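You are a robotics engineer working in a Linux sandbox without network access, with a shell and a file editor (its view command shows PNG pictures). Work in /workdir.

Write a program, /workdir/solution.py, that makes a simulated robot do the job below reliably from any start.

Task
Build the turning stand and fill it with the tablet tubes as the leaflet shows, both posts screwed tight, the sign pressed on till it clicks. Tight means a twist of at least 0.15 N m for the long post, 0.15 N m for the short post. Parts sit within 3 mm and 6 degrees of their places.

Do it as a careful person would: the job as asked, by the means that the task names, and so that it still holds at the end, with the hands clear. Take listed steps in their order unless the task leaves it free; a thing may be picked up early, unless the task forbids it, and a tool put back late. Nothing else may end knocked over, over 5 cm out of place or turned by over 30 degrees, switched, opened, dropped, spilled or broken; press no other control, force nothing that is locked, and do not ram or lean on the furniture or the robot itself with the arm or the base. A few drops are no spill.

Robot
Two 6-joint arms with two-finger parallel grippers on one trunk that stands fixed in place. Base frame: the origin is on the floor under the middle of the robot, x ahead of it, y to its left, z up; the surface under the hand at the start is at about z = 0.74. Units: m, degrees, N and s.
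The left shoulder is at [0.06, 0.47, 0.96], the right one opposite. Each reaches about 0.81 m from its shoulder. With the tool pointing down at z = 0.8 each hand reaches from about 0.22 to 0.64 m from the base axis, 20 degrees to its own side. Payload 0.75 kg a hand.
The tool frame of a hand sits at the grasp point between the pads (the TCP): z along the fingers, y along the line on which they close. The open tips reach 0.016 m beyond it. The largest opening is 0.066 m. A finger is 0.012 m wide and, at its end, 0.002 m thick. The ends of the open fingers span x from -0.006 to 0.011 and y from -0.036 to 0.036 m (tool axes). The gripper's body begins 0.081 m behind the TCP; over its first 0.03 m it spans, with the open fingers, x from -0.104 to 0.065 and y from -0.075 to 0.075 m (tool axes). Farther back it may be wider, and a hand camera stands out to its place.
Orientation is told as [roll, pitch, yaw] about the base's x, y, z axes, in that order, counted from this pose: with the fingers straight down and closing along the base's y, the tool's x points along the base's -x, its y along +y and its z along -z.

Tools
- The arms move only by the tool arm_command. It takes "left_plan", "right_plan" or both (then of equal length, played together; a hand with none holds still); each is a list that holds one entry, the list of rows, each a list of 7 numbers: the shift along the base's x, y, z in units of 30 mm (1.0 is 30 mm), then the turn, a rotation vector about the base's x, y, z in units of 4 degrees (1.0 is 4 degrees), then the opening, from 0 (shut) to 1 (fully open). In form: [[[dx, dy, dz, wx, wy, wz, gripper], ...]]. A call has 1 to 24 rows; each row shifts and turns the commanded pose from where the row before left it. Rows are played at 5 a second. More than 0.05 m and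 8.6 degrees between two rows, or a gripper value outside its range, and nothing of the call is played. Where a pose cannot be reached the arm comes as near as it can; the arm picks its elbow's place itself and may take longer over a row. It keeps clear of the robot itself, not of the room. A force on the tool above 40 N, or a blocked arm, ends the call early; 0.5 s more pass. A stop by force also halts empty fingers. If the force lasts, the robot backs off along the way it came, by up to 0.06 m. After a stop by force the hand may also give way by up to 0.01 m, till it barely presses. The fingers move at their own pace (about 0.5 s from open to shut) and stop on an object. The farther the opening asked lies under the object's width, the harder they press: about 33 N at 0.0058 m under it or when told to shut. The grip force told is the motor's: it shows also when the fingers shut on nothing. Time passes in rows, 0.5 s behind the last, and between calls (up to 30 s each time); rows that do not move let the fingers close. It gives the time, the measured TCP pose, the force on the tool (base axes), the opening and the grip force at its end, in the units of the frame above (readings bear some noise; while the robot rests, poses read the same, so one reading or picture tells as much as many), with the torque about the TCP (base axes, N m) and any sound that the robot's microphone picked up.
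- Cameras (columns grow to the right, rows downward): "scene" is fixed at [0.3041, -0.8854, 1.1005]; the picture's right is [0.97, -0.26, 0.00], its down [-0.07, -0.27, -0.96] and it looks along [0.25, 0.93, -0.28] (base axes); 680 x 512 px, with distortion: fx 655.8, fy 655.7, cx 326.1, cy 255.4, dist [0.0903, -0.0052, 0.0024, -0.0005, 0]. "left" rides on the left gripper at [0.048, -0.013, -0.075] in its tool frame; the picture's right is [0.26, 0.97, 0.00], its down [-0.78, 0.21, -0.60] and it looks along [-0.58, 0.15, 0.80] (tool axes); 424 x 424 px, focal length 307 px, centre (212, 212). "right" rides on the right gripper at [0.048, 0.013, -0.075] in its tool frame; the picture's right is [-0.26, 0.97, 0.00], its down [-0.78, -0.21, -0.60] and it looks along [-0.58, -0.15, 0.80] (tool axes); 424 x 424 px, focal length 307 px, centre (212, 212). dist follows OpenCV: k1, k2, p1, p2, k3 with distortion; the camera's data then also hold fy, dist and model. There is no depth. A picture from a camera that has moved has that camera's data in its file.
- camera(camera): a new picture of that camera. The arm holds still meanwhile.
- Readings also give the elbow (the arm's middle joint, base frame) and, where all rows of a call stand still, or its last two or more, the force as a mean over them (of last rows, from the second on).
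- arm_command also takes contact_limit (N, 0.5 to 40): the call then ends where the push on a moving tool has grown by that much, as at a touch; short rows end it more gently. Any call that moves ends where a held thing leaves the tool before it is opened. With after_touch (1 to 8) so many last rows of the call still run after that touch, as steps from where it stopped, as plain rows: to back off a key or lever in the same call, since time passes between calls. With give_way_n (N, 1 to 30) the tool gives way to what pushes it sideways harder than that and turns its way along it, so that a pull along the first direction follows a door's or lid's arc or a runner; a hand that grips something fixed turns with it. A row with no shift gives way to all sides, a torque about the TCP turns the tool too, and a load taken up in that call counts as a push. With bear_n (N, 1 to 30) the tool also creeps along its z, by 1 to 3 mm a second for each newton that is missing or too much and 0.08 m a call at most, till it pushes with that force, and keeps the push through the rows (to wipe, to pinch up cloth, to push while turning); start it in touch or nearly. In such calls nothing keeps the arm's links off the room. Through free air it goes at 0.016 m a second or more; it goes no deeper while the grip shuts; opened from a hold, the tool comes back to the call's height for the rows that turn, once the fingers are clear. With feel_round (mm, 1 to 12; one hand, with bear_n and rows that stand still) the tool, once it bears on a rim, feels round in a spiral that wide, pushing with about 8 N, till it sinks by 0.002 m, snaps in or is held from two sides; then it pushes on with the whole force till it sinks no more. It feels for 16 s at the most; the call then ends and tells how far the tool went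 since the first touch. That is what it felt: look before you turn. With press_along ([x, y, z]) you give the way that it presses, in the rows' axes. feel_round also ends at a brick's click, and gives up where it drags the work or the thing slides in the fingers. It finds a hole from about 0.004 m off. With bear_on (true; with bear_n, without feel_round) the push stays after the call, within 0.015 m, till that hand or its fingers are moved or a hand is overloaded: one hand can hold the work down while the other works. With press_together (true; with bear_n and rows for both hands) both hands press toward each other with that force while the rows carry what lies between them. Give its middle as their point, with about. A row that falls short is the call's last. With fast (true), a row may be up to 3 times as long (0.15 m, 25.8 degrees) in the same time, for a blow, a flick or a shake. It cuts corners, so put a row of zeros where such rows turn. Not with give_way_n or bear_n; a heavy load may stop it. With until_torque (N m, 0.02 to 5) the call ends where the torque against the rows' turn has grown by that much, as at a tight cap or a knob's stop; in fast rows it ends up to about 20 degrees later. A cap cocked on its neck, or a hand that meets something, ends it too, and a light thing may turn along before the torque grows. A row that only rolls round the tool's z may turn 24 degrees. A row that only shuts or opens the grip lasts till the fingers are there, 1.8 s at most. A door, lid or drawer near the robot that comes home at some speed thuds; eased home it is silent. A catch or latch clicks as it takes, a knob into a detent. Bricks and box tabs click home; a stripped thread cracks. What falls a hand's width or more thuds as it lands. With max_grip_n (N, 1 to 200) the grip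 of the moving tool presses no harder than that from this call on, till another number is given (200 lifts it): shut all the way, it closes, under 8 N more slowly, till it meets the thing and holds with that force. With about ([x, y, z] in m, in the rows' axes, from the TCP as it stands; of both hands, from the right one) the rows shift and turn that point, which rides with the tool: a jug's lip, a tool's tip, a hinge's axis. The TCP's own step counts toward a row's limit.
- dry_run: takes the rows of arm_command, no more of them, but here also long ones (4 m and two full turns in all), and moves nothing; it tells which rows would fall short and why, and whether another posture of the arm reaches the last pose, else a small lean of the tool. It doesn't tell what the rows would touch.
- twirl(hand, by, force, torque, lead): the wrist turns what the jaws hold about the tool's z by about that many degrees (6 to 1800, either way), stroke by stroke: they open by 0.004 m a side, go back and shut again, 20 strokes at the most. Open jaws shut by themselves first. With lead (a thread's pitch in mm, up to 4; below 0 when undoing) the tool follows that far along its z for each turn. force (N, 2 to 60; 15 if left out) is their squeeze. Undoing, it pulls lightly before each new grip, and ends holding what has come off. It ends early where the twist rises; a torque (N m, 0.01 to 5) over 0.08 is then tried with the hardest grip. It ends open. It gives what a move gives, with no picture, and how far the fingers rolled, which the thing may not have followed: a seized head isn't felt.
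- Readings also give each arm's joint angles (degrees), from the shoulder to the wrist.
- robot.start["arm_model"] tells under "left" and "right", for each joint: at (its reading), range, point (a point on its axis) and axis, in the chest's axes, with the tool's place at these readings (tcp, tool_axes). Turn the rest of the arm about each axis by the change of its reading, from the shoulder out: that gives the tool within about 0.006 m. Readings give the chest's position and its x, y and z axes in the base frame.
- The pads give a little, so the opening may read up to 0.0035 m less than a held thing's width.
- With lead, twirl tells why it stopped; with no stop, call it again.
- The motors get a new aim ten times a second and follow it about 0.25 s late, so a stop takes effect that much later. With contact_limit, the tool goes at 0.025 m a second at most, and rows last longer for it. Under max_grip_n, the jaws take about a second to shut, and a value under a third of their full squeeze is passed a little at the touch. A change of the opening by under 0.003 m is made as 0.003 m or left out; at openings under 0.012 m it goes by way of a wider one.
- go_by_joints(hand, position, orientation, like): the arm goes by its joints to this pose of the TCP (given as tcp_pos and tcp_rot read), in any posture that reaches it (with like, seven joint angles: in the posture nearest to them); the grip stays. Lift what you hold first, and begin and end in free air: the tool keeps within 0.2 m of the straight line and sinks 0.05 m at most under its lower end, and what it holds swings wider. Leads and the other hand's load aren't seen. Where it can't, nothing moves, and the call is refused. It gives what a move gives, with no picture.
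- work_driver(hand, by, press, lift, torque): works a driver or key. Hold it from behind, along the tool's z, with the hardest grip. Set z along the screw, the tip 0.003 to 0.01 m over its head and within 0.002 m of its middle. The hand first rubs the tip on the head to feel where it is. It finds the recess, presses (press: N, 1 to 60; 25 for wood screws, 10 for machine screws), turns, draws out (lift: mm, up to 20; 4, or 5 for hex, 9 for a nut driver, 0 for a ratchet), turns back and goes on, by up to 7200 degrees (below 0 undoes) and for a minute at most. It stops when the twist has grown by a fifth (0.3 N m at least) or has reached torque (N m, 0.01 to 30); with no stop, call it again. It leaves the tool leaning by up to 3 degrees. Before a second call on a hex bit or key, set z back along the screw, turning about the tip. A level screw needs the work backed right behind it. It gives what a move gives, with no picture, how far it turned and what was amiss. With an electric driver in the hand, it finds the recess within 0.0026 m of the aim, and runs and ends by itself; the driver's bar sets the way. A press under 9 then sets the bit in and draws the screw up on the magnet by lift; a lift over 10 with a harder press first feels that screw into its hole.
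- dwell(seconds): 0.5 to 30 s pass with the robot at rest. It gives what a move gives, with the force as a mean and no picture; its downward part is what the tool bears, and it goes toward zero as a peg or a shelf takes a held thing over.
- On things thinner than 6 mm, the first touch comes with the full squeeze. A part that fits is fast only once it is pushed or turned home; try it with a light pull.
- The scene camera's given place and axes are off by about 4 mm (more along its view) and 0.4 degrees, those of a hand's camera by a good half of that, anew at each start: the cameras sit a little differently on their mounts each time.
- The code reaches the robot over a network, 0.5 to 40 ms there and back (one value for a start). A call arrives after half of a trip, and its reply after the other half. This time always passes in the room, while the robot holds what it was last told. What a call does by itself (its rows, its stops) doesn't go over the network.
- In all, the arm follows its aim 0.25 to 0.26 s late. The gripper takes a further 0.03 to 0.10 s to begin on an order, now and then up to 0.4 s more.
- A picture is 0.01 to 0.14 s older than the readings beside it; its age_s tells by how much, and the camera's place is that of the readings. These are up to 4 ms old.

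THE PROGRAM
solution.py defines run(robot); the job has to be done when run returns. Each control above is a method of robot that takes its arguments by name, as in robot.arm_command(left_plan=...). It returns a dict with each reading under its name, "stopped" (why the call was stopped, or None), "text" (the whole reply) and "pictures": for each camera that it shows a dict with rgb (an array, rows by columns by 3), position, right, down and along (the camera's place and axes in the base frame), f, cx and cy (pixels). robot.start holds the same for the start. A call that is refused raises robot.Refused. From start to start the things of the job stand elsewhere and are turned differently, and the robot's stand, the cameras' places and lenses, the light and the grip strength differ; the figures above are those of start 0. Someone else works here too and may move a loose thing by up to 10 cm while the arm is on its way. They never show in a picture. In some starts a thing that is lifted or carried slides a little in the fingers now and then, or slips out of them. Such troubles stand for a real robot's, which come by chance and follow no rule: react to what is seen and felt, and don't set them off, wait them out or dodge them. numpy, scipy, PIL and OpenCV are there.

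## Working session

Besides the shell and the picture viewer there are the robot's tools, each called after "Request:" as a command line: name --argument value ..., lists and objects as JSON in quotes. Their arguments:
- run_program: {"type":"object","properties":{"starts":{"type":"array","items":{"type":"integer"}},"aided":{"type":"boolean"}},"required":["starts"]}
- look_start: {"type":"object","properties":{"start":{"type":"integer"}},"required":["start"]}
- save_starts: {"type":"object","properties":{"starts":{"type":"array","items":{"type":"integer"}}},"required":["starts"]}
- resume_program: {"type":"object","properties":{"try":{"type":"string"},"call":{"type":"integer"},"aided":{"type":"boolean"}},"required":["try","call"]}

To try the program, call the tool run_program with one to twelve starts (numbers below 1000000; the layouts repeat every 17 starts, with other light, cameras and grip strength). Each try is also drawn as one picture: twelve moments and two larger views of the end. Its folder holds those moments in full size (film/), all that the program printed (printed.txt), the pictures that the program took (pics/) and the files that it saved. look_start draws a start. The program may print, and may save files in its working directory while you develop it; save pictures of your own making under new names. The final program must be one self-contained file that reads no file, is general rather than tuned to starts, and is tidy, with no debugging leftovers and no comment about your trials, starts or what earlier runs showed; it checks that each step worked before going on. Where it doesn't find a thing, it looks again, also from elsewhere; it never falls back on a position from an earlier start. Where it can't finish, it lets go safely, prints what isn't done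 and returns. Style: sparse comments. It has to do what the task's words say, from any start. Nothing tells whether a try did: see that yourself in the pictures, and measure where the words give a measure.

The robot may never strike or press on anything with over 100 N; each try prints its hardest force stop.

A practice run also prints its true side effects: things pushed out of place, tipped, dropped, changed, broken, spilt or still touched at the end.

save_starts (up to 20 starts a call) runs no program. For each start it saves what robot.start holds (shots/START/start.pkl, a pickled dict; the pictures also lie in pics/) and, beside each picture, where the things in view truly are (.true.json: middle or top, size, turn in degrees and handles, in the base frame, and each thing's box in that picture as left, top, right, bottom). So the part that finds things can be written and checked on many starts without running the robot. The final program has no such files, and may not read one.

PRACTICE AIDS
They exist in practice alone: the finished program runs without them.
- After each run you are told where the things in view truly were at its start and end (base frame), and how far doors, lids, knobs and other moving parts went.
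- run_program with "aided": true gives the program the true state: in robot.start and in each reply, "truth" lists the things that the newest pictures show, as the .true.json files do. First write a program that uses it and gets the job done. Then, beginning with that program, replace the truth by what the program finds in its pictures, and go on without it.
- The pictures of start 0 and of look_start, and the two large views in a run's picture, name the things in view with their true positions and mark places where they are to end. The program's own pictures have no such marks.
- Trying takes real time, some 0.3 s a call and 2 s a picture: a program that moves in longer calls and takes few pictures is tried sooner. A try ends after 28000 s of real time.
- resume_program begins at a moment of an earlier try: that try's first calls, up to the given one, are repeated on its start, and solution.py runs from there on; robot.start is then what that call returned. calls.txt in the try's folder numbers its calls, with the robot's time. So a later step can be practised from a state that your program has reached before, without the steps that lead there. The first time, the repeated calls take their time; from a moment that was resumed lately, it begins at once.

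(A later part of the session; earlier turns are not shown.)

```bash
cd /workdir; cat src/e_find.py src/f_plan.py
```

```text
# ---------------------------------------------------------------- finding parts

CELL = 3 * MM
GRID = np.stack(np.meshgrid(np.arange(0.2, 0.82, CELL), np.arange(-0.68, 0.68, CELL), TABLE, indexing="ij"), -1)[:, :, 0]


def likely_places(thing, views, lying):
    """Poses at which most pictures show the thing's colour on its face but not around it."""
    hits, seen = 0, 0.5
    for view in views:
        uv = view.project(GRID + (thing.radius if lying else thing.length) * UP)
        both = sample(np.dstack([view.shows(thing.colour), view.open]), uv)
        hits, seen = hits + both[..., 0], seen + both[..., 1]
    reach = int((max(thing.radius, lying * thing.length / 2) + 15 * MM) / CELL)
    x, y = CELL * np.mgrid[-reach:reach + 1, -reach:reach + 1]
    angles, scores = np.arange(0, 180 if lying else 1, 10) * DEG, []
    for angle in angles:
        along, across = abs(rz(-angle)[:2, :2] @ np.stack([x, y], 1)).swapaxes(0, 1)
        outside = np.maximum(along - thing.length / 2, across - thing.radius) if lying else np.hypot(x, y) - thing.radius
        face, around = outside < 0, (outside > CELL) & (outside < 15 * MM)
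        scores.append(cv2.filter2D(hits / seen, -1, face / face.sum() - 0.8 * around / around.sum()))
    score, angle = np.max(scores, 0), angles[np.argmax(scores, 0)]
    peaks = (score == ndimage.maximum_filter(score, int((thing.radius + 15 * MM) / CELL))) & (score > 0.22)
    return [thing.resting(GRID[peaks][i], angle[peaks][i], lying) for i in np.argsort(-score[peaks])[:8]]


def turned_best(probe, views):
    """The probe's pose, turned on the table to where its edges show best."""
    def evidence(T):
        outlines = [(view, *view.outline(probe, T)) for view in views]
        return sum((sample(view.smeared(3), uv) * doubled(n)).sum() for view, _, uv, n in outlines)

    angles = range(0, 72, 8) if probe.kind == "turntable" else range(0, 360, 15) if probe.lying else [0]
    return max((probe.resting(probe.middle, probe.angle + a * DEG, probe.lying) for a in angles), key=evidence)


def cap_first(tube, views):
    """The pose of a lying tube, end for end if need be: the band round it is at the cap's end."""
    def paleness(T):
        P = apply(T, tube.radius * circle(24)[9:16, None] + (np.mean(BAND) + np.arange(-4, 4.1, 0.5)[:, None] * MM) * UP)
        profiles = [np.percentile(sample(view.light, view.project(P)), 25, axis=0) for view in views if view.sees(P[3]).all()]
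        return sum(np.log((profile.max() + 5) / (np.median(profile) + 5)) for profile in profiles)

    return max((tube.resting(tube.middle, tube.angle + a, True) for a in (0, np.pi)), key=paleness)


def examine(probe, views, others):
    """Fits the probe to the pictures. Returns how well it matches."""
    face = probe.middle + (0.7 * probe.radius * circle(8) + (probe.radius if probe.lying else probe.length / 2) * UP)
    views = sorted((v for v in views if v.sees(face, others).mean() > 0.6), key=lambda v: norm(v.eye - probe.at))[:5]
    probe.offset = turned_best(probe, views)
    for unsure in [spread(4, 0, 0, 6)] * (1 + probe.lying) + [spread(1.5, 0, 0, 2)]:
        if probe.lying and probe.kind == "tube":
            probe.offset = cap_first(probe, views)
        cov = probe.doubt(unsure)
        fits = list(filter(None, (view.fit(probe, probe.frame, cov, others) for view in views)))
        if not fits:
            return 0
        info, pull = (sum(getattr(f, name) * f.match ** 2 for f in fits) for name in ("info", "pull"))
        probe.offset = probe.offset @ nudge(cov @ np.linalg.solve(np.eye(6) + info @ cov, pull))
    return sum(f.match for f in fits) / (len(fits) + 0.3)


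def find(world, views, fallen=False):
    """Looks on the table for the missing things and enters those that it finds."""
    for kind, colour in dict.fromkeys((t.kind, t.colour) for t in world.missing()):
        alike = [t for t in world.missing() if (t.kind, t.colour) == (kind, colour)]
        postures = {False, fallen and alike[0].length > alike[0].radius}
        probes = [Thing(kind, colour, T) for lying in postures for T in likely_places(alike[0], views, lying)]
        tried = [(examine(probe, views, world.others()), probe) for probe in probes if is_vacant(world, probe)]
        for match, probe in sorted(tried, key=lambda found: -found[0]):
            if alike and match > 0.45 and is_vacant(world, probe):
                world.put(alike.pop(), None, probe.resting(probe.middle, probe.angle, probe.lying), spread(3, 0, 0, 3))


def is_vacant(world, probe):
    return all(other.distance(probe.middle[None])[0] > probe.radius / 2 for other in world.others())


class Clutter:
    """Whatever else stands on the table: the space through which no picture shows the table's wood."""
    STEP = 8 * MM
    CORNER = np.array([0.27, -0.76, TABLE + 12 * MM])
    SHAPE = (76, 190, 34)

    def __init__(self, views, things):
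        P = self.CORNER + self.STEP * np.indices(self.SHAPE).reshape(3, -1).T
        wood = foreign = 0
        for view in views:
            table = cv2.medianBlur(view.shows("wood").astype(np.uint8), 9) * view.open
            rest = (view.open - table) * (1 - view.cover(things))
            both = sample(np.dstack([table, rest]), view.project(P))
            wood, foreign = wood + both[:, 0], foreign + both[:, 1]
        self.front = min(thing.at[0] - thing.radius for thing in things)
        solid = ((foreign > 1.5) & (wood < 0.25 * foreign) & (P[:, 0] > self.front + 0.03)).reshape(self.SHAPE)
        solid = ndimage.binary_opening(np.logical_and.accumulate(ndimage.maximum_filter1d(solid, 2, 2), 2), np.ones((2, 2, 1)))
        self.gaps = self.STEP * (ndimage.distance_transform_edt(np.pad(~solid, ((0, 1), (0, 0), (0, 0)))) - 0.5)

    def distance(self, P):
        index = (P - self.CORNER) / self.STEP
        inside = np.clip(index, 0, np.subtract(self.SHAPE, 1))
        return ndimage.map_coordinates(self.gaps, inside.T, order=1) + self.STEP * norm(index - inside, axis=1)


# ---------------------------------------------------------------- planning

# Angles between the fingers and a thing's axis. For fitting it, the camera has to see it from the side.
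FITTING_TILTS = np.array([0, 10, -10, 18, 26, 35]) * DEG
ALL_TILTS = np.r_[FITTING_TILTS, np.array([-18, -26, -35, 45, -45, 55, 65]) * DEG]
RIGHTING_TILTS = np.array([45, 55, 65, -40, -47, -55]) * DEG
CROSS_TILTS = np.r_[RIGHTING_TILTS, np.array([78, 90, 105, 120, 135, -70, -90, -110, -125]) * DEG]
# Balls round the gripper's rail, motor, wrist and cameras, in mm: x, y, z, radius.
HAND_BALLS = MM * np.array([(x, y, -95, 19) for x in (-12, 12) for y in range(-63, 64, 18)]
                           + [(-12, 0, -122, 27), (12, 0, -122, 27), (0, 0, -150, 39), (0, 0, -175, 39),
                              (54, -14, -83, 22), (38, -7, -98, 19), (-88, 0, -111, 34), (-62, 0, -111, 34)])
Stance = collections.namedtuple("Stance", "cost arm hold")


def finger_balls():
    sections = np.transpose(FINGER[::-1])
    for z in np.arange(16, -80, -7) * MM:
        x0, x1, thick = (np.interp(z, sections[0], values) for values in sections[1:])
        for x, side in itertools.product(np.linspace(x0 + thick / 2, x1 - thick / 2, 3), (1, -1)):
            yield x, side * thick / 2, z, thick / 2


FINGER_BALLS = np.array(list(finger_balls()))


def hand_balls(arm, width):
    return np.vstack([FINGER_BALLS + np.sign(FINGER_BALLS) * [0, width / 2, 0, 0], HAND_BALLS * [1, arm.sign, 1, 1]])


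def grasp(thing, tilt):
    """The tool's pose in the thing's frame."""
    hold = pose(R=ry(np.pi - tilt)) @ pose([-3 * MM * np.sin(tilt), 0, -thing.pad])
    z, x0, x1, _ = FINGER[0]
    return shifted(hold, (thing.tips - apply(hold, np.array([[x0, 0, z], [x1, 0, z]]))[:, 2].min()) * UP)


def fits_hand(arm, thing, hold):
    balls = hand_balls(arm, thing.gape)
    return (thing.distance(apply(thing.frame @ hold, balls[:, :3])) > balls[:, 3]).all()


def strain(path):
    """Grows as joints come near their limits or the wrist turns far aside."""
    path = np.array(path)
    spare = np.minimum(path - JOINT_LOW, JOINT_HIGH - path).min(0)
    return np.exp(-spare / (10 * DEG)).sum() + 0.25 * abs(path[0, 3]) + 0.1 * abs(path[0, 5])


def off_line(P, a, b):
    """Distance on the table from P to the line between a and b."""
    P, a, b = (np.asarray(v)[..., :2] for v in (P, a, b))
    along = np.clip(((P - a) * (b - a)).sum(-1) / (((b - a) ** 2).sum(-1) + 1e-12), 0, 1)
    return norm(a + along[..., None] * (b - a) - P, axis=-1)


class Planner:
    def __init__(self, world, clutter):
        self.world, self.clutter = world, clutter

    def gaps(self, arm, path, width, obstacles, load=None):
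        """For each posture, the least distance from the arm and its load to anything else."""
        balls = hand_balls(arm, width)
        if load:
            skin = np.vstack([r * circle(8 + int(r / (4 * MM))) + [x, y, z] for x, y, r, z0, z1, _ in load.shape
                              for z in np.linspace(z0, z1, 2 + int((z1 - z0) / 0.02))])
            balls = np.vstack([balls, np.c_[apply(load.offset, skin), 0 * skin[:, 0]]])
        radii, P, base = np.r_[balls[:, 3], [45 * MM] * 8], [], arm.base()
        for q in path:
            T, joints, _ = arm.links(q + arm.errors[6:12])
            P.append(apply(base, np.vstack([apply(T, balls[:, :3]), np.linspace(joints[2], joints[3], 8)])))
        P = np.vstack(P)
        gap = np.minimum(self.clutter.distance(P), P[:, 2] - TABLE + 4 * MM)
        for thing in obstacles:
            off = P - apply(thing.frame, thing.height / 2 * UP)
            near = np.einsum("ij,ij->i", off, off) < (np.hypot(thing.radius, thing.height / 2) + 0.075) ** 2
            if near.any():
                gap[near] = np.minimum(gap[near], thing.distance(P[near]))
        return (gap.reshape(len(path), -1) - radii).min(1)

    def stance(self, arm, thing, T, hold, sweep, obstacles=None):
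        """The best turn of a hold about the axis of the thing at T. sweep gives the tool's poses that must be free."""
        if norm(T[:3, 3] - arm.shoulder) > 0.85:
            return None
        obstacles = self.world.others(thing) if obstacles is None else obstacles
        options, best = [], None
        for angle in np.arange(0, 360, 12) * DEG:
            turned = pose(R=rz(angle)) @ hold
            tools = sweep(T @ turned)
            if all(norm(tool[:3, 3] - HAND * tool[:3, 2] - arm.shoulder) < 0.62 for tool in tools):
                path = [arm.solve(tool) for tool in tools]
                if all(q is not None for q in path) and np.ptp(path, axis=0).max() < 100 * DEG:
                    options.append((strain(path) + 1.5 * (1 + tools[0][2, 2]) + 5 * abs(tools[0][2, 1]), turned, path))
        for cost, turned, path in sorted(options, key=lambda option: option[0]):
            if best and cost > best.cost:
                break
            gap = self.gaps(arm, path, thing.gape, obstacles).min()
            cost += 3 * np.exp(-gap / (5 * MM))
            if gap > 2 * MM and (not best or cost < best.cost):
                best = Stance(cost, arm, turned)
        return best

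    def stances(self, thing, T, ways, rise, obstacles=None):
        """For each of the ways (an arm and a tilt) that works, the best stance from which to come down on the thing at T."""
        found = {(arm, tilt): self.stance(arm, thing, T, grasp(thing, tilt), rising(rise), obstacles)
                 for arm, tilt in ways if fits_hand(arm, thing, grasp(thing, tilt))}
        return {way: stance for way, stance in found.items() if stance}

    def route(self, arm, goal, load):
        """Joint waypoints to the goal that keep clear of everything, or None."""
        obstacles, width = self.world.others(load), max(arm.width, arm.opening)
        ends = [arm.q, goal]
        end_gaps = self.gaps(arm, ends, width, obstacles, load)
        end_places = np.array([arm.told(q)[:3, 3] for q in ends])
        detours = np.array([(side, -up - back, 1.2 * back, 0, up - 0.2 * back, 0)
                            for side in (0, 10, -10) for up in (0, 7, 15, 25, 38) for back in (0, 20, 45)]) * DEG
        nodes = [np.clip(q + d, np.minimum(JOINT_LOW, q), np.maximum(JOINT_HIGH - 4 * DEG, q)) for q in ends for d in detours]

        @functools.cache
        def spare(i, j):
            path = np.linspace(nodes[i], nodes[j], 3 + int(effort(nodes[i] - nodes[j]) / 0.025))
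            places = np.array([arm.told(q)[:3, 3] for q in path])
            wanted = (end_gaps - 3 * MM + 0.15 * norm(places[:, None] - end_places, axis=2)).min(1)
            return (self.gaps(arm, path, width, obstacles, load) - np.minimum(wanted, 25 * MM)).min()

        last = len(detours)
        routes = [list(dict.fromkeys([0, i, last + j, last])) for i in range(last) for j in range(last)]
        routes.sort(key=lambda r: sum(0.15 + effort(nodes[i] - nodes[j]) for i, j in zip(r, r[1:])))
        for allowed in (0, -5 * MM):
            for route in routes:
                if all(spare(*leg) > allowed for leg in [route[:2], route[-2:], *zip(route, route[1:])]):
                    return [nodes[i] for i in route[1:]]
        return None

    def in_reach(self, arm, P, site, reach):
        """Whether the arm gets to places P past a stand at the site."""
        return (norm((P - arm.shoulder)[..., :2], axis=-1) < reach) & (off_line(site, arm.shoulder, P) > 0.115)

    def in_the_way(self, thing, P, foot, site):
        blocks = off_line(P, foot.at, site) < foot.radius + thing.radius + 8 * MM
        if thing.name in ("brass bearing", "orange turntable"):
            return blocks
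        return blocks | ~np.any([self.in_reach(arm, P, site, 0.78) for arm in self.world.arms], 0)

    def free_table(self, radius, step):
        P = np.array([(x, y, TABLE) for x in np.arange(self.clutter.front + radius, 0.68, step) for y in np.arange(-0.5, 0.5, step)])
        return P[self.clutter.distance(P + 12 * MM * UP) > radius + 0.06]

    def sites(self, foot):
        """Places for the stand, best first: one hand has to reach straight down on its top, the other at a slant."""
        P = self.free_table(foot.radius - 0.01, 0.01)
        left, right = (norm((P - arm.shoulder)[:, :2], axis=1) for arm in self.world.arms)
        cost = 2 * norm(P - foot.at, axis=1) + 25 * np.maximum(left - 0.6, 0) + 25 * np.maximum(right - 0.63, 0)
        for thing in self.world.others(foot):
            cost += self.in_the_way(thing, thing.at, foot, P) + np.exp(-(norm(P - thing.at, axis=1) - thing.radius) ** 2 / 0.01) / 3
        fit = np.minimum(left, right) < 0.51
        return P[fit][np.argsort(cost[fit])]

    def spots(self, thing, foot, site, lying=False):
        """Free places on the table from which the thing can go straight to the stand, best first."""
        radius = max(thing.radius, lying * (thing.height - thing.length / 2))
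        P = self.free_table(radius + 0.01, 0.02)
        room = np.min([other.distance(P + 5 * MM * UP) for other in self.world.others(thing)], 0) - radius
        handy = [self.in_reach(arm, P, site, 0.63) for arm in self.world.arms
                 if norm((site - arm.shoulder)[:2]) < (0.69 if thing.kind == "tube" else 0.63)]
        fit = (room > 0.025) & np.any(handy, 0) & (off_line(P, foot.at, site) > foot.radius + radius + 0.03)
        fit &= norm(P - thing.at, axis=1) > 0.05
        cost = (norm((P - thing.at)[:, :2], axis=1) + 0.5 * np.exp(-room / 0.03)
                + 3 * np.maximum(0.16 + radius - norm(P - site, axis=1), 0) + 3 * np.maximum(self.clutter.front + 0.09 - P[:, 0], 0))
        return P[fit][np.argsort(cost[fit])]


def effort(change):
    return norm(change * [0.55, 0.55, 0.4, 0.22, 0.22, 0.11])


def rising(height):
    return lambda tool: [shifted(tool, h * UP) for h in np.linspace(0, height, 3)]
```

```bash
cd /workdir; cat src/g_hands.py
```

```text
# ---------------------------------------------------------------- looking, taking and putting

PARK = np.array([0, -25, 110, 0, 85, 0]) * DEG
# Lookouts of the left hand, mirrored for the right: its x and y, the x and y that it looks at, its roll.
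LOOKOUTS = [(0.30, 0.12, 0.42, -0.03, 15), (0.44, 0.14, 0.56, 0.00, -70), (0.52, 0.17, 0.54, 0.10, -145),
            (0.57, 0.30, 0.58, 0.26, -120), (0.56, 0.48, 0.56, 0.42, -80), (0.30, 0.44, 0.42, 0.46, 0),
            (0.42, 0.34, 0.56, 0.46, 60), (0.44, 0.26, 0.40, 0.28, 130), (0.32, 0.30, 0.48, 0.20, 0)]


class Setback(Exception):
    """Something did not work this time."""


class Seat(collections.namedtuple("Seat", "parent offset depth pilot proud", defaults=(0, 0, 0))):
    """Where a thing belongs, on a part or on the table. Coming down, it passes a loose pilot, enters the close fit
    at depth above its place, and rests at proud."""

    @property
    def frame(self):
        return self.offset if self.parent is None else self.parent.frame @ self.offset

    def above(self, height):
        return shifted(self.frame, height * (UP if self.parent is None else self.frame[:3, 2]))

    def rise(self, thing):
        return max(self.depth + self.pilot + 18 * MM, thing.headroom)


def looking_at(arm, at, target, roll):
    T = pose(at, rz(heading(at - arm.shoulder)) @ ry(np.pi) @ rz(roll))
    for _ in range(4):
        eye = T @ arm.lens()
        T = pose(at, swing(eye[:3, 2], target - eye[:3, 3]) @ T[:3, :3])
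    return arm.solve(T)


def circling(arm, target):
    """Postures from which the camera sees a place from several sides."""
    out = (target - arm.shoulder) * [1, 1, 0]
    places = [arm.shoulder * [1, 1, 0] + np.clip(norm(out) - back, 0.25, 0.55) * toward(heading(out) + side) + ((TABLE + target[2]) / 2 + up) * UP
              for back, side, up in ((0.08, 0, 0.24), (0.02, 0.22, 0.26), (0.02, -0.22, 0.26), (0.16, -0.25, 0.24), (0.16, 0.25, 0.24), (0.05, 0, 0.33))]
    return [q for q in (looking_at(arm, at, target, 0) for at in places) if q is not None]


def lookouts(arm, height):
    found = (looking_at(arm, np.array([x, y * arm.sign, TABLE + height]), np.array([tx, ty * arm.sign, TABLE]), roll * DEG * arm.sign)
             for x, y, tx, ty, roll in LOOKOUTS)
    return [q for q in found if q is not None]


class Hands:
    def __init__(self, robot, things):
        self.robot = robot
        self.arms = [Arm(robot, side) for side in ("left", "right")]
        self.world = Tracker(self.arms, things)
        self.planner = None
        self.busy = None

    def picture(self, arm):
        return View(arm, self.robot.camera(camera=arm.side)["pictures"][arm.side]["rgb"])

    def look(self, arm, *needed):
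        view = self.picture(arm)
        for thing in set(self.world.observe(view)) & set(needed):
            thing.missed += 1
            raise Setback(f"the {thing.name} is not where it was")
        return view

    def look_at_load(self, arm):
        self.world.loosen(self.load_of(arm), SHAKE)
        self.look(arm)

    def survey(self):
        views = []
        for arm in self.arms:
            views.append(self.picture(arm))
            arm.renew_aim()
            arm.travel(PARK)
        for height in (0.31, 0.27, 0.34):
            for arm in self.arms:
                for q in lookouts(arm, height):
                    arm.travel(q)
                    views.append(self.picture(arm))
                arm.travel(PARK)
            if not self.world.others():
                self.world.calibrate(views)
            find(self.world, views)
            for view in views:
                self.world.observe(view)
            for view in views:
                view.place()
            if not self.world.missing():
                break
        if not self.world.others():
            raise Setback("no part is to be seen")
        self.planner = Planner(self.world, Clutter(views, self.world.others()))

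    def load_of(self, arm):
        return next((t for t in self.world.others() if t.parent is arm), None)

    def check(self, arm, moved=True):
        load = self.load_of(arm)
        if load and arm.width < load.girth - 7 * MM:
            self.world.lose(load)
            raise Setback(f"the {load.name} slipped out")
        if not moved:
            raise Setback(f"the {arm.side} arm was stopped: {arm.reply['stopped'] or 'out of reach'}")

    def go(self, arm, q):
        if self.busy not in (None, arm):
            self.go(self.busy, PARK)
        self.busy = arm
        route = self.planner.route(arm, q, self.load_of(arm))
        if route is None:
            raise Setback(f"the {arm.side} arm has no free way")
        if not arm.aim_known:
            arm.renew_aim()
        for waypoint in route:
            self.check(arm, arm.travel(waypoint))

    def line(self, arm, T, step=8 * MM, **options):
        self.check(arm, arm.line(T, step, **options))

    def farthest(self, arm, T, way):
        """The farthest pose along the way from T that the arm can take freely."""
        path = list(itertools.takewhile(lambda q: q is not None, (arm.solve(shifted(T, s * way)) for s in np.linspace(0, 1, 9))))
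        if not path:
            return T
        load = self.load_of(arm)
        gaps = self.planner.gaps(arm, path, max(arm.width, arm.opening), self.world.others(load))
        free = np.logical_and.accumulate(gaps > min(gaps[0] - 3 * MM, 6 * MM)).sum()
        return shifted(T, (free - 1) / 8 * way)

    def come_over(self, arm, T):
        """Goes to where the camera has T before it."""
        q = arm.solve(self.farthest(arm, T, -0.06 * T[:3, 2]))
        if q is None:
            raise Setback(f"the {arm.side} arm does not reach")
        self.go(arm, q)

    def align(self, arm, target, tolerance, needed, load=None):
        """Looks and corrects until the tool, or the bottom of its load, is where the target pose has it."""
        def error():
            point = load.offset[:3, 3] if load else np.zeros(3)
            return norm((apply(arm.frame, point) - apply(target(), point)) * [1, 1, 0.4])

        for _ in range(4):
            self.look(arm, *needed)
            if error() < 1.3 * tolerance:
                return
            for _ in range(6):
                self.check(arm, arm.through([target()]))
                if error() < tolerance:
                    break
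        if error() > 3 * tolerance:
            raise Setback(f"the {arm.side} hand does not settle")

    def reach_round(self, thing, arm, hold):
        """Brings the open fingers round the thing."""
        arm.opening = thing.gape
        above = thing.headroom * UP
        self.come_over(arm, shifted(thing.frame @ hold, above))
        for lift in (above, 0):
            self.look(arm, thing)
            for moved in self.world.lose_the_missed():
                raise Setback(f"the {moved.name} is not where it was")
            self.line(arm, shifted(thing.frame @ hold, lift))
        self.align(arm, lambda: thing.frame @ hold, 0.9 * MM, [thing])

    def take(self, thing, arm, hold):
        self.reach_round(thing, arm, hold)
        arm.grip(0)
        if not -5 * MM < arm.width - thing.girth < 3 * MM:
            arm.grip(thing.gape)
            raise Setback(f"the fingers missed the {thing.name}")
        offset = inv(arm.frame) @ thing.frame
        pinch = apply(offset, hold[2, 3] * UP)
        squared = pose(pinch * [1, 0, 1], swing(offset[:3, 2], offset[:3, 2] * [1, 0, 1])) @ pose(-pinch)
        self.world.put(thing, arm, squared @ offset, PINCH)

    def let_go(self, arm, seat):
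        thing = self.load_of(arm)
        arm.relax()
        spin = pose(R=rz(heading((inv(seat.frame) @ thing.frame)[:3, 0])))
        arm.grip(thing.gape)
        if seat.parent is None:
            self.world.put(thing, None, thing.resting(thing.middle, thing.angle, thing.lying), spread(2.5, 0, 0, 3))
        else:
            play = 0.8 if thing.kind == "tube" else 0.3
            self.world.put(thing, seat.parent, shifted(seat.offset @ spin, seat.proud * UP), spread(play, 0.3, play, 4))
        self.withdraw(arm, thing.headroom)
        self.confirm(arm, thing)

    def withdraw(self, arm, rise):
        self.line(arm, self.farthest(arm, arm.frame, rise * UP))
        self.line(arm, self.farthest(arm, arm.frame, -0.06 * arm.frame[:3, 2]), 15 * MM)
        self.look(arm)

    def confirm(self, arm, thing):
        """Makes sure that the thing is seen where it is believed to be."""
        for q in circling(arm, thing.at):
            if not thing.confirmed:
                self.look_from(arm, q)
        if not thing.confirmed:
            self.world.lose(thing)
            raise Setback(f"the {thing.name} is not where it was put")

    def carry(self, thing, stance, seat):
        arm = stance.arm
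        self.take(thing, arm, stance.hold)
        self.line(arm, self.farthest(arm, arm.frame, 0.11 * UP), 12 * MM)
        self.look_at_load(arm)
        self.put(arm, seat)

    def put(self, arm, seat):
        thing = self.load_of(arm)
        stance = self.planner.stance(arm, thing, seat.frame, inv(thing.offset), rising(seat.rise(thing)))
        if not stance:
            raise Setback(f"the {thing.name} cannot be put in place as it is held")
        spin = stance.hold @ thing.offset

        def over(height):
            return seat.above(height) @ spin @ inv(thing.offset)

        self.come_over(arm, over(seat.depth + seat.pilot + 18 * MM))
        self.look_at_load(arm)
        if seat.parent is None:
            self.line(arm, over(5 * MM))
            self.look(arm)
            self.line(arm, over(-2 * MM), 3 * MM, learn=False)
        elif not any(self.insert(arm, thing, seat, over, feel) for feel in (False, True, True)):
            raise Setback(f"the {thing.name} does not go in")
        self.let_go(arm, seat)

    def insert(self, arm, thing, seat, over, feel):
        """Lowers the thing into its seat. Where it lands on the rim instead, it is lifted off again."""
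        def height():
            return local(seat.frame, thing.at)[2]

        gates = [(seat.depth + seat.pilot, 1.3 * MM)] * (seat.pilot > 0) + [(seat.depth, (0.75 if thing.kind == "tube" else 0.55) * MM)]
        for gate, tolerance in gates:
            self.line(arm, over(gate + 4 * MM))
            self.align(arm, functools.partial(over, gate + 4 * MM), tolerance, [seat.parent, thing], thing)
        rim = seat.depth - 3 * MM
        for stop in [*np.arange(seat.depth - 9 * MM, seat.proud + 3 * MM, -14 * MM), seat.proud - 2 * MM]:
            self.line(arm, over(stop), 4 * MM, learn=False)
            if feel and height() > rim:
                arm.feel_in()
                self.check(arm)
            if height() > min(stop + 7 * MM, rim):
                break
        self.world.jolt(seat.parent)
        self.look_at_load(arm)
        if height() < max(seat.proud + 3 * MM, seat.depth - 8 * MM):
            return True
        self.line(arm, shifted(arm.frame, (seat.depth + seat.pilot + 18 * MM - height()) * UP), learn=False)
        if not arm.aim_known:
            arm.renew_aim()
        self.world.jolt(seat.parent)
        self.look_at_load(arm)
        return False

    def set_down(self, arm, seats):
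        thing = self.load_of(arm)
        for seat in seats:
            if self.planner.stance(arm, thing, seat.frame, inv(thing.offset), rising(seat.rise(thing))):
                return self.put(arm, seat)
        raise Setback(f"there is no place to set the {thing.name} down")

    def look_from(self, arm, q):
        """A list with the view from that posture, or an empty one where the arm cannot get there."""
        load = self.load_of(arm)
        if self.planner.gaps(arm, [q], FULL_OPENING, self.world.others(load), load)[0] < 0.025 or not self.planner.route(arm, q, load):
            return []
        self.go(arm, q)
        if not load and arm.opening < FULL_OPENING:
            arm.grip(FULL_OPENING)
        return [self.look(arm)]

    def search(self):
        """Looks for what is missing: first round where it was, then over the whole table."""
        last = self.world.missing()[0].last_seen * [1, 1, 0] + TABLE * UP
        arms = sorted(self.arms, key=lambda arm: (bool(self.load_of(arm)), norm(last - arm.shoulder)))
        views = []
        for arm, q in [(arms[0], q) for q in circling(arms[0], last)] + [(arm, q) for arm in arms for q in lookouts(arm, 0.31)]:
            views += self.look_from(arm, q)
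            if len(views) >= 3:
                self.world.lose_the_missed()
                find(self.world, views, fallen=True)
                if not self.world.missing():
                    return
        raise Setback(f"the {self.world.missing()[0].name} is nowhere to be seen")
```

```bash
cd /workdir; cat src/h_job.py; cat dev/sim.py dev/trace.py build.sh
```

```text
# ---------------------------------------------------------------- the job

PITCH = 1.25 * MM / (360 * DEG)
THREAD, FREE_RUN = 1440 * DEG, 1400 * DEG
Step = collections.namedtuple("Step", "name done do")
Plan = collections.namedtuple("Plan", "cost key stance seat")


class Job(Hands):
    def __init__(self, robot):
        self.foot, bearing, sign = Thing("foot", "black"), Thing("bearing", "brass"), Thing("sign", "red")
        lower, upper = Thing("turntable", "orange"), Thing("turntable", "blue")
        long, short = Thing("long post", "white"), Thing("short post", "white")
        self.tubes = {deck: [Thing("tube", deck.colour) for _ in CUPS] for deck in (lower, upper)}
        super().__init__(robot, [self.foot, lower, upper, *self.tubes[lower], *self.tubes[upper], sign, long, short, bearing])
        self.site = None
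        self.tried = collections.Counter()
        self.steps = [
            Step("bring the foot within reach", self.foot_in_place, self.place_foot),
            self.mounting(bearing, self.foot, 18, depth=47, pilot=12),
            self.mounting(lower, self.foot, 28, depth=37, pilot=12),
            self.mounting(long, self.foot, 66, depth=11, proud=5),
            Step("screw the long post tight", lambda: long.fast, lambda: self.screw(long, 66 * MM)),
            *self.filling(lower),
            self.mounting(upper, long, 90, depth=37, pilot=12),
            self.mounting(short, long, 128, depth=11, proud=5),
            Step("screw the short post tight", lambda: short.fast, lambda: self.screw(short, 128 * MM)),
            *self.filling(upper),
            self.mounting(sign, short, 75, depth=14, proud=1),
            Step("press the sign till it clicks", lambda: sign.fast, lambda: self.press(sign)),
        ]

    def mounting(self, thing, parent, height, **fit):
        seat = Seat(parent, pose(height * MM * UP), **{name: size * MM for name, size in fit.items()})
        return Step(f"put the {thing.name} on", lambda: thing.parent is parent, lambda: self.mount(thing, seat))

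    def filling(self, deck):
        return [Step(f"put {deck.colour} tube {n} in", lambda n=n: len(self.loaded(deck)) >= n, lambda: self.fill(deck))
                for n in range(1, len(CUPS) + 1)]

    def loaded(self, deck):
        return [tube for tube in self.tubes[deck] if tube.parent is deck]

    def takes(self, thing, tilts):
        return self.planner.stances(thing, thing.frame, itertools.product(self.arms, tilts), thing.headroom)

    def plans(self, thing, takes, seats):
        """Ways to carry the thing to one of the first seats that work. A way costs more each time that it is tried."""
        plans = []
        for seat in seats:
            for way, put in self.planner.stances(thing, seat.frame, takes, seat.rise(thing)).items():
                key = (thing, seat.parent, *way)
                cost = takes[way].cost + put.cost + 0.3 * (put.arm is not self.busy) + self.tried[key]
                plans.append(Plan(cost, key, takes[way], seat))
            if len(plans) > 8 and seat.parent is None:
                break
        return plans

    def carry_out(self, plans):
        if plans:
            _, key, stance, seat = min(plans, key=lambda plan: plan.cost)
            self.tried[key] += 1
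            self.carry(key[0], stance, seat)
        return bool(plans)

    def table_seats(self, thing, count, lying=False):
        """Free places on the table; a lying thing is to point at the nearer arm, which can then right it."""
        return [Seat(None, thing.resting(spot, lying * heading(self.nearest_arm(spot).shoulder - spot), lying))
                for spot in self.planner.spots(thing, self.foot, self.site, lying)[:count]]

    def shift(self, things):
        """Stands one of the things where it is out of the way and easy to take; failing that, makes room for it."""
        loose = [t for t in self.world.others(self.foot, *things) if t.parent is None and norm(t.middle - things[0].middle) < 0.16]
        for thing in things + sorted(loose, key=lambda t: t.distance(things[0].middle[None])[0]):
            takes = self.takes(thing, RIGHTING_TILTS if thing.lying else ALL_TILTS)
            if self.carry_out(self.plans(thing, takes, self.table_seats(thing, 60))):
                return
            if thing.lying and self.carry_out(self.plans(thing, self.takes(thing, CROSS_TILTS), self.table_seats(thing, 60, True))):
                return
        raise Setback(f"the {things[0].name} cannot be taken")

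    def nearest_arm(self, place):
        return min(self.arms, key=lambda arm: norm(arm.shoulder - place))

    def foot_in_place(self):
        return any(t.parent is self.foot for t in self.world.things) or (
            self.foot.fast and self.foot.known and norm(self.foot.at - self.site) < 0.02)

    def place_foot(self):
        foot, planner = self.foot, self.planner

        def drag(site, obstacles):
            def sweep(tool):
                there = shifted(tool, site - foot.at)
                return rising(foot.headroom)(tool) + [between(tool, there, s) for s in (0.25, 0.5, 0.75)] + rising(foot.headroom)(there)

            found = (planner.stance(arm, foot, foot.frame, grasp(foot, tilt), sweep, obstacles)
                     for arm in self.arms for tilt in ALL_TILTS if fits_hand(arm, foot, grasp(foot, tilt)))
            return min(filter(None, found), key=lambda stance: stance.cost, default=None)

        for site in planner.sites(foot)[:60]:
            blockers = [t for t in self.world.others(foot) if planner.in_the_way(t, t.at, foot, site)]
            stance = drag(site, self.world.others(foot, *blockers))
            if stance:
                break
        else:
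            raise Setback("there is no room for the stand")
        self.site = site
        if blockers:
            return self.shift(blockers)
        if norm(site - foot.at) > 0.01:
            self.take(foot, stance.arm, stance.hold)
            stance.arm.drag((site - foot.at) * [1, 1, 0])
            self.let_go(stance.arm, Seat(None, foot.frame))
        self.site = foot.at
        foot.fast = norm((foot.at - self.nearest_arm(foot.at).shoulder)[:2]) < 0.522

    def mount(self, thing, seat):
        if not self.carry_out(self.plans(thing, self.takes(thing, FITTING_TILTS), [seat])):
            self.shift([thing])

    def fill(self, deck):
        cups = [Seat(deck, pose(cup + 3 * MM * UP), 18 * MM) for cup in CUPS
                if all(norm(tube.offset[:3, 3] - cup) > 0.02 for tube in self.loaded(deck))]
        takes = {tube: self.takes(tube, FITTING_TILTS) for tube in self.tubes[deck] if tube.parent is None}
        loose = sorted(takes, key=lambda tube: -len(takes[tube]))
        loaders = [arm for arm in self.arms if any(a is arm for a, _ in takes[loose[0]])]
        if not (any(self.carry_out(self.plans(tube, takes[tube], cups)) for tube in loose)
                or any(self.spin(deck, cups, arm) for arm in loaders)):
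            self.shift(loose)

    def spin(self, deck, cups, loader):
        """Turns the turntable by one of its tubes so that an empty cup comes round to the arm that loads it."""
        facing = heading(loader.shoulder - deck.at)
        needed = min((wrap(facing - heading(cup.frame[:3, 3] - deck.at)) for cup in cups), key=abs)
        obstacles, options = self.world.others(deck, *self.loaded(deck)), []

        def arc(tool, angle, rows):
            return [deck.frame @ pose(R=rz(a)) @ inv(deck.frame) @ tool for a in np.linspace(0, angle, rows)]

        for arm, tube, tilt, most in itertools.product(self.arms, self.loaded(deck), (18, 27, 36, 45), (90, 75, 60, 45, 30)):
            angle = np.clip(needed, -most * DEG, most * DEG)
            hold = pose(R=rz(heading(local(tube.frame, deck.at)))) @ grasp(tube, tilt * DEG)
            tools = arc(tube.frame @ hold, angle, 5)
            path = [arm.solve(shifted(tool, lift * UP)) for tool in tools for lift in (0, tube.headroom)]
            if abs(angle) > 20 * DEG and all(q is not None for q in path):
                gap = self.planner.gaps(arm, path, tube.gape, obstacles).min()
                if gap > 3 * MM:
                    cost = strain(path) + 3 * np.exp(-gap / (5 * MM)) + 0.5 * (arm is not loader) - 2 * abs(angle)
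                    options.append((cost, arm, tube, hold, angle))
        if not options:
            return False
        _, arm, tube, hold, angle = min(options, key=lambda option: option[0])
        self.reach_round(tube, arm, hold)
        arm.grip(tube.girth + 1 * MM)
        before = heading(apply(arm.frame, inv(hold)[:3, 3]) - deck.at)
        arm.through(arc(tube.frame @ hold, angle, 3 + int(abs(angle) / (4 * DEG))), learn=False)
        deck.offset = deck.offset @ pose(R=rz(heading(apply(arm.frame, inv(hold)[:3, 3]) - deck.at) - before))
        arm.grip(tube.gape)
        self.world.jolt(tube)
        self.withdraw(arm, tube.headroom)
        return True

    def screw(self, post, home):
        """Turns the post down in strokes till it is tight at the height of home."""
        arm = self.nearest_arm(post.at)

        def hold(roll):
            ahead = pose(R=rz(heading(-local(post.frame, arm.shoulder)))) @ grasp(post, 0)
            q = arm.solve(post.frame @ ahead, RESERVE)
            self.check(arm, q is not None)
            return ahead @ pose(R=rz(roll - q[5]))

        self.reach_round(post, arm, hold(0))
        frictions = []
        while not post.fast and len(frictions) < 9:
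            if not arm.aim_known:
                arm.renew_aim()
            self.check(arm, arm.roll(-STROKE, 18 * DEG))
            frictions.append(-arm.twist)
            self.align(arm, lambda: post.frame @ hold(-STROKE), 0.5 * MM, [post])
            arm.grip(0)
            before = arm.q[5]
            if post.turned < FREE_RUN:
                arm.roll(min(arm.aim[5] + FREE_RUN - post.turned, STROKE), 13.5 * DEG, until_torque=0.18)
            tight = arm.tighten(np.median(frictions))
            post.turned += arm.q[5] - before
            post.offset[2, 3] = home + PITCH * max(THREAD - post.turned, 0)
            arm.grip(post.gape)
            self.world.jolt(post)
            post.fast = tight and post.turned > FREE_RUN - 90 * DEG
        self.look(arm)
        self.withdraw(arm, post.headroom)
        if not post.fast:
            raise Setback(f"the {post.name} does not get tight")

    def press(self, sign):
        def clicked():
            return any("snap" in arm.heard for arm in self.arms)

        if not clicked():
            takes = self.takes(sign, ALL_TILTS)
            if not takes:
                raise Setback("the sign is out of reach")
            _, arm, hold = min(takes.values(), key=lambda stance: stance.cost + 5 * abs(stance.hold[2, 0]))
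            self.reach_round(sign, arm, hold)
            arm.grip(0)
            arm.press_down(clicked)
            arm.grip(sign.gape)
            self.world.jolt(sign.parent)
            self.withdraw(arm, sign.headroom)
        if not clicked():
            raise Setback("the sign did not click")
        sign.fast = True

    def get_clear(self):
        """Frees the hand from wherever a setback has left it."""
        arm = self.busy or self.arms[0]
        if self.load_of(arm) is self.foot:
            return self.let_go(arm, Seat(None, self.foot.frame))
        if not self.load_of(arm) and arm.opening < arm.width:
            arm.grip(arm.width + 11 * MM)
        arm.line(self.farthest(arm, arm.frame, 0.08 * UP), 10 * MM, learn=False)
        self.check(arm)
        self.look(arm)

    def empty_hands(self):
        for arm in filter(self.load_of, self.arms):
            thing = self.load_of(arm)
            self.set_down(arm, self.table_seats(thing, 150) + self.table_seats(thing, 150 * thing.lying, True))

    def advance(self, upset):
        """Does the one thing that is next."""
        if upset:
            self.get_clear()
        if self.world.lose_the_missed():
            self.search()
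        self.empty_hands()
        fallen = [t for t in self.world.others() if t.lying]
        if fallen and self.site is not None:
            self.shift(fallen)
        else:
            self.undone()[0].do()

    def undone(self):
        return [step for step in self.steps if not step.done()]

    def work(self):
        self.survey()
        rounds, setbacks, upset = collections.Counter(), collections.Counter(), False
        while self.undone():
            step = self.undone()[0]
            rounds[step] += 1
            if rounds[step] > 20 or setbacks[step] > 6:
                return
            try:
                self.advance(upset)
                upset = False
            except (Setback, self.robot.Refused) as setback:
                print("Setback:", setback)
                setbacks[step] += 1
                upset = True

    def finish(self):
        if self.busy:
            if self.undone():
                self.get_clear()
                self.empty_hands()
            self.go(self.busy, PARK)


def run(robot):
    job = Job(robot)
    for stage in (job.work, job.finish):
        try:
            stage()
        except (Setback, robot.Refused) as setback:
            print("Setback:", setback)
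    undone = [step.name for step in job.undone()]
    print("Not done: " + "; ".join(undone) if undone else "The stand is built and filled.")
# kinematic dry run of the planner on recorded layouts
import off
from off import *
START=pickle.load(open('/workdir/runs/017_start17/log.pkl','rb'))[0]['r']
EV=[]
def follow(s,path,**k): s.q=path[-1]; return True
Arm.follow=follow; Arm.renew_aim=lambda s:None; Arm.tighten=lambda s,f:True
def roll(s,to,*a,**k): s.q=s.aim=np.r_[s.q[:5],to]; return True
Arm.roll=roll
def pd(s,d): s.heard+='snap'
Arm.press_down=pd
def grip(s,o): s.opening=o; s.width=o or J.cur.girth
Arm.grip=grip
Hands.look=lambda s,*a:None
Hands.confirm=lambda s,*a:None
_rr=Hands.reach_round
def rr(s,t,a,h):
    s.cur=t; a.width=t.gape; who=sys._getframe(1).f_code.co_name
    EV.append('%s%s%d'%({'spin':'~','screw':'@','press':'!'}.get(who,t.kind[:2] if t.kind!='tube' else t.colour[0]),a.side[0].upper(),round(np.arcsin(-h[2,0])/DEG))); _rr(s,t,a,h)
Hands.reach_round=rr
_put=Hands.put
def put(s,a,seat):
    if seat.parent is None: EV[-1]='['+EV[-1]+']'
    _put(s,a,seat)
Hands.put=put
def survey(s):
    E,O,cov,gaps=pickle.load(open(f'/tmp/w{st}.pkl','rb'))
    th=[Thing(k,c) for k,c,n in KINDS for _ in range(n)]
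    for a,e in zip(s.arms,E): a.errors=e; a.q=PARK
    for t,o in zip(s.world.things,O): s.world.put(t,None,o,spread(1))
    C=Clutter.__new__(Clutter); C.gaps=gaps; C.front=min(t.at[0]-t.radius for t in s.world.things); s.planner=Planner(s.world,C); s.f0=s.foot.at.copy()
    if seed:
        rng=np.random.default_rng(seed)
        for t in s.world.things:
            for _ in range(30):
                p=t.at+toward(rng.uniform(0,7))*rng.uniform(0,.1)
                if p[0]-t.radius>C.front and C.distance(p[None]+.012*UP)[0]>t.radius+.03 and min(norm((p-a.shoulder)[:2]) for a in s.arms)<.75 and all(norm(p-o.at)>t.radius+o.radius+.015 for o in s.world.others(t)): t.offset=pose(p); break
Hands.survey=survey
if __name__=='__main__':
  for arg in sys.argv[1:]:
    st,seed=(list(map(int,arg.split('.')))+[0])[:2]
    EV.clear(); t0=time.time(); J=Job(Fake(START)); J.work()
    print(arg,'%.0fs'%(time.time()-t0),'slide %.2f'%norm(J.foot.at-J.f0),np.array([norm((J.foot.at-a.shoulder)[:2]) for a in J.arms]),' '.join(EV))


import pickle,sys,time,traceback
np.set_printoptions(precision=1,suppress=True,linewidth=200,floatmode='fixed',sign=' ')
_S=dict(t=0,n=0,truth=None,pic=None,depth=0,fits=[])
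def say(*a): print('%4.0f #%d'%(_S['t'],_S['n']),' '*_S['depth'],*a,file=open('log.txt','a'))
class _Spy:
    def __init__(s,r): s.r=r; s.start=r.start; s.Refused=r.Refused; _dump('start',{},r.start)
    def __getattr__(s,k):
        def f(**kw):
            r=getattr(s.r,k)(**kw); _S['n']+=1; _S['t']=r.get('t',_S['t'])
            if k=='camera': _S['truth']=r.get('truth')
            if r.get('stopped') or r.get('heard'): say('   >>',str(r.get('stopped'))[:110],'heard',r.get('heard'))
            _dump(k,kw,r); return r
        return f
def _dump(k,kw,r):
    with open('calls.pkl','ab') as f: pickle.dump((k,kw,{a:b for a,b in r.items() if a!='pictures'}),f)
def _nm(a):
    if isinstance(a,Thing): return a.name+(str(_S['job'].world.things.index(a)) if a.kind=='tube' else '')
    if isinstance(a,Arm): return a.side
    if isinstance(a,Stance): return '%s tilt %.0f cost %.1f'%(a.arm.side,np.arctan2(-a.hold[2,0],-a.hold[2,2])/DEG,a.cost)
    if isinstance(a,Seat): return '->%s %s'%(a.parent and a.parent.name,a.frame[:3,3]/MM)
    return ''
def _wrap(c,k):
    g=getattr(c,k)
    def f(s,*a,**kw):
        _S['job']=s; say(k,*map(_nm,a)); _S['depth']+=1
        try: return g(s,*a,**kw)
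        except Setback as e:
            if not getattr(e,'said',0): e.said=1; say('SETBACK',e)
            raise
        finally: _S['depth']-=1
    setattr(c,k,f)
for _k in 'survey carry take put insert let_go shift place_foot mount fill spin screw press get_clear search look_from'.split():
    if hasattr(Job,_k): _wrap(Job,_k)
_fit=View.fit
def _f(s,t,*a):
    r=_fit(s,t,*a)
    if r: _S['fits'].append((t,r.match,r.count))
    return r
View.fit=_f
def _true(t):
    c=[x for x in _S['truth'] or [] if t.kind in x['name'] and (t.colour in x['name'] or t.kind not in('tube','turntable'))]
    m=apply(t.frame,t.height/2*UP)
    if not c: return None
    x=min(c,key=lambda x:norm(m-x['centre'])); return (m-x['centre'])/MM,x['tilt']
_look=Hands.look
def _l(s,arm,*needed):
    _S['fits']=[]; before={t:t.frame for t in s.world.others()}
    try: return _look(s,arm,*needed)
    finally:
        F={t:(m,c) for t,m,c in _S['fits']}; load=s.load_of(arm); out=[]
        for t in dict.fromkeys([*needed,*([load] if load else []),*[t for t in F if F[t][0]<=.27+1.3/F[t][1]**.5 and F[t][1]>=30]]):
            if not t.known: continue
            e=_true(t); out.append('%s %s d%.1f %s'%(_nm(t),'%.2f/%d'%F[t] if t in F else '-',norm(t.at-before[t][:3,3])/MM,'err%s tilt %s/%.1f'%(*e,np.arccos(min(t.frame[2,2],1))/DEG) if e else ''))
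        say('look',arm.side[0],len(F),'|'.join(out))
        with open('looks.pkl','ab') as f: pickle.dump((_S['n'],arm.side,arm.q,arm.width,arm.errors.copy(),[(t.kind,t.colour,t.frame) for t in s.world.others()]),f)
Hands.look=_l
_line=Arm.line
def _ln(s,T,*a,**k):
    r=_line(s,T,*a,**k)
    if k.get('learn')==False: say('line err',(s.frame-T)[:3,3]/MM,'F',s.force,'w %.1f'%(s.width/MM))
    return r
Arm.line=_ln
_roll=Arm.roll
def _rl(s,*a,**k):
    r=_roll(s,*a,**k); say('roll %.0f tw %.2f'%(s.q[5]/DEG,s.twist),s.force,'w %.1f'%(s.width/MM)); return r
Arm.roll=_rl
_al=Hands.align
def _align(s,arm,target,tol,needed,load=None):
    point=load.offset[:3,3] if load else np.zeros(3); E=[]; f=arm.follow
    def g(*a,**k):
        point=load.offset[:3,3] if load else np.zeros(3)
        if not E: E.append((apply(arm.frame,point)-apply(target(),point))/MM)
        r=f(*a,**k); E.append((apply(arm.frame,point)-apply(target(),point))/MM); return r
    arm.follow=g
    try: return _al(s,arm,target,tol,needed,load)
    finally:
        del arm.follow; say('align',len(E),*E[:1],*E[-1:])
Hands.align=_align
_find=find
def find(w,*a,**k):
    m=w.missing(); _find(w,*a,**k)
    if k: say('find',*['%s %s %s'%(_nm(t),t.middle/MM,'lying %.0f'%(t.angle/DEG) if t.lying else 'up') for t in m if t.known])
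_run=run
def run(robot):
    t0=time.process_time(); spy=_Spy(robot)
    try: _run(spy)
    except Exception: say(traceback.format_exc()); raise
    finally: say('END cpu %.0f'%(time.process_time()-t0))
#!/bin/bash
# usage: build.sh file...   (concatenates into solution.py)
cd /workdir; cat "$@" > solution.py; python3 -m py_compile solution.py
```

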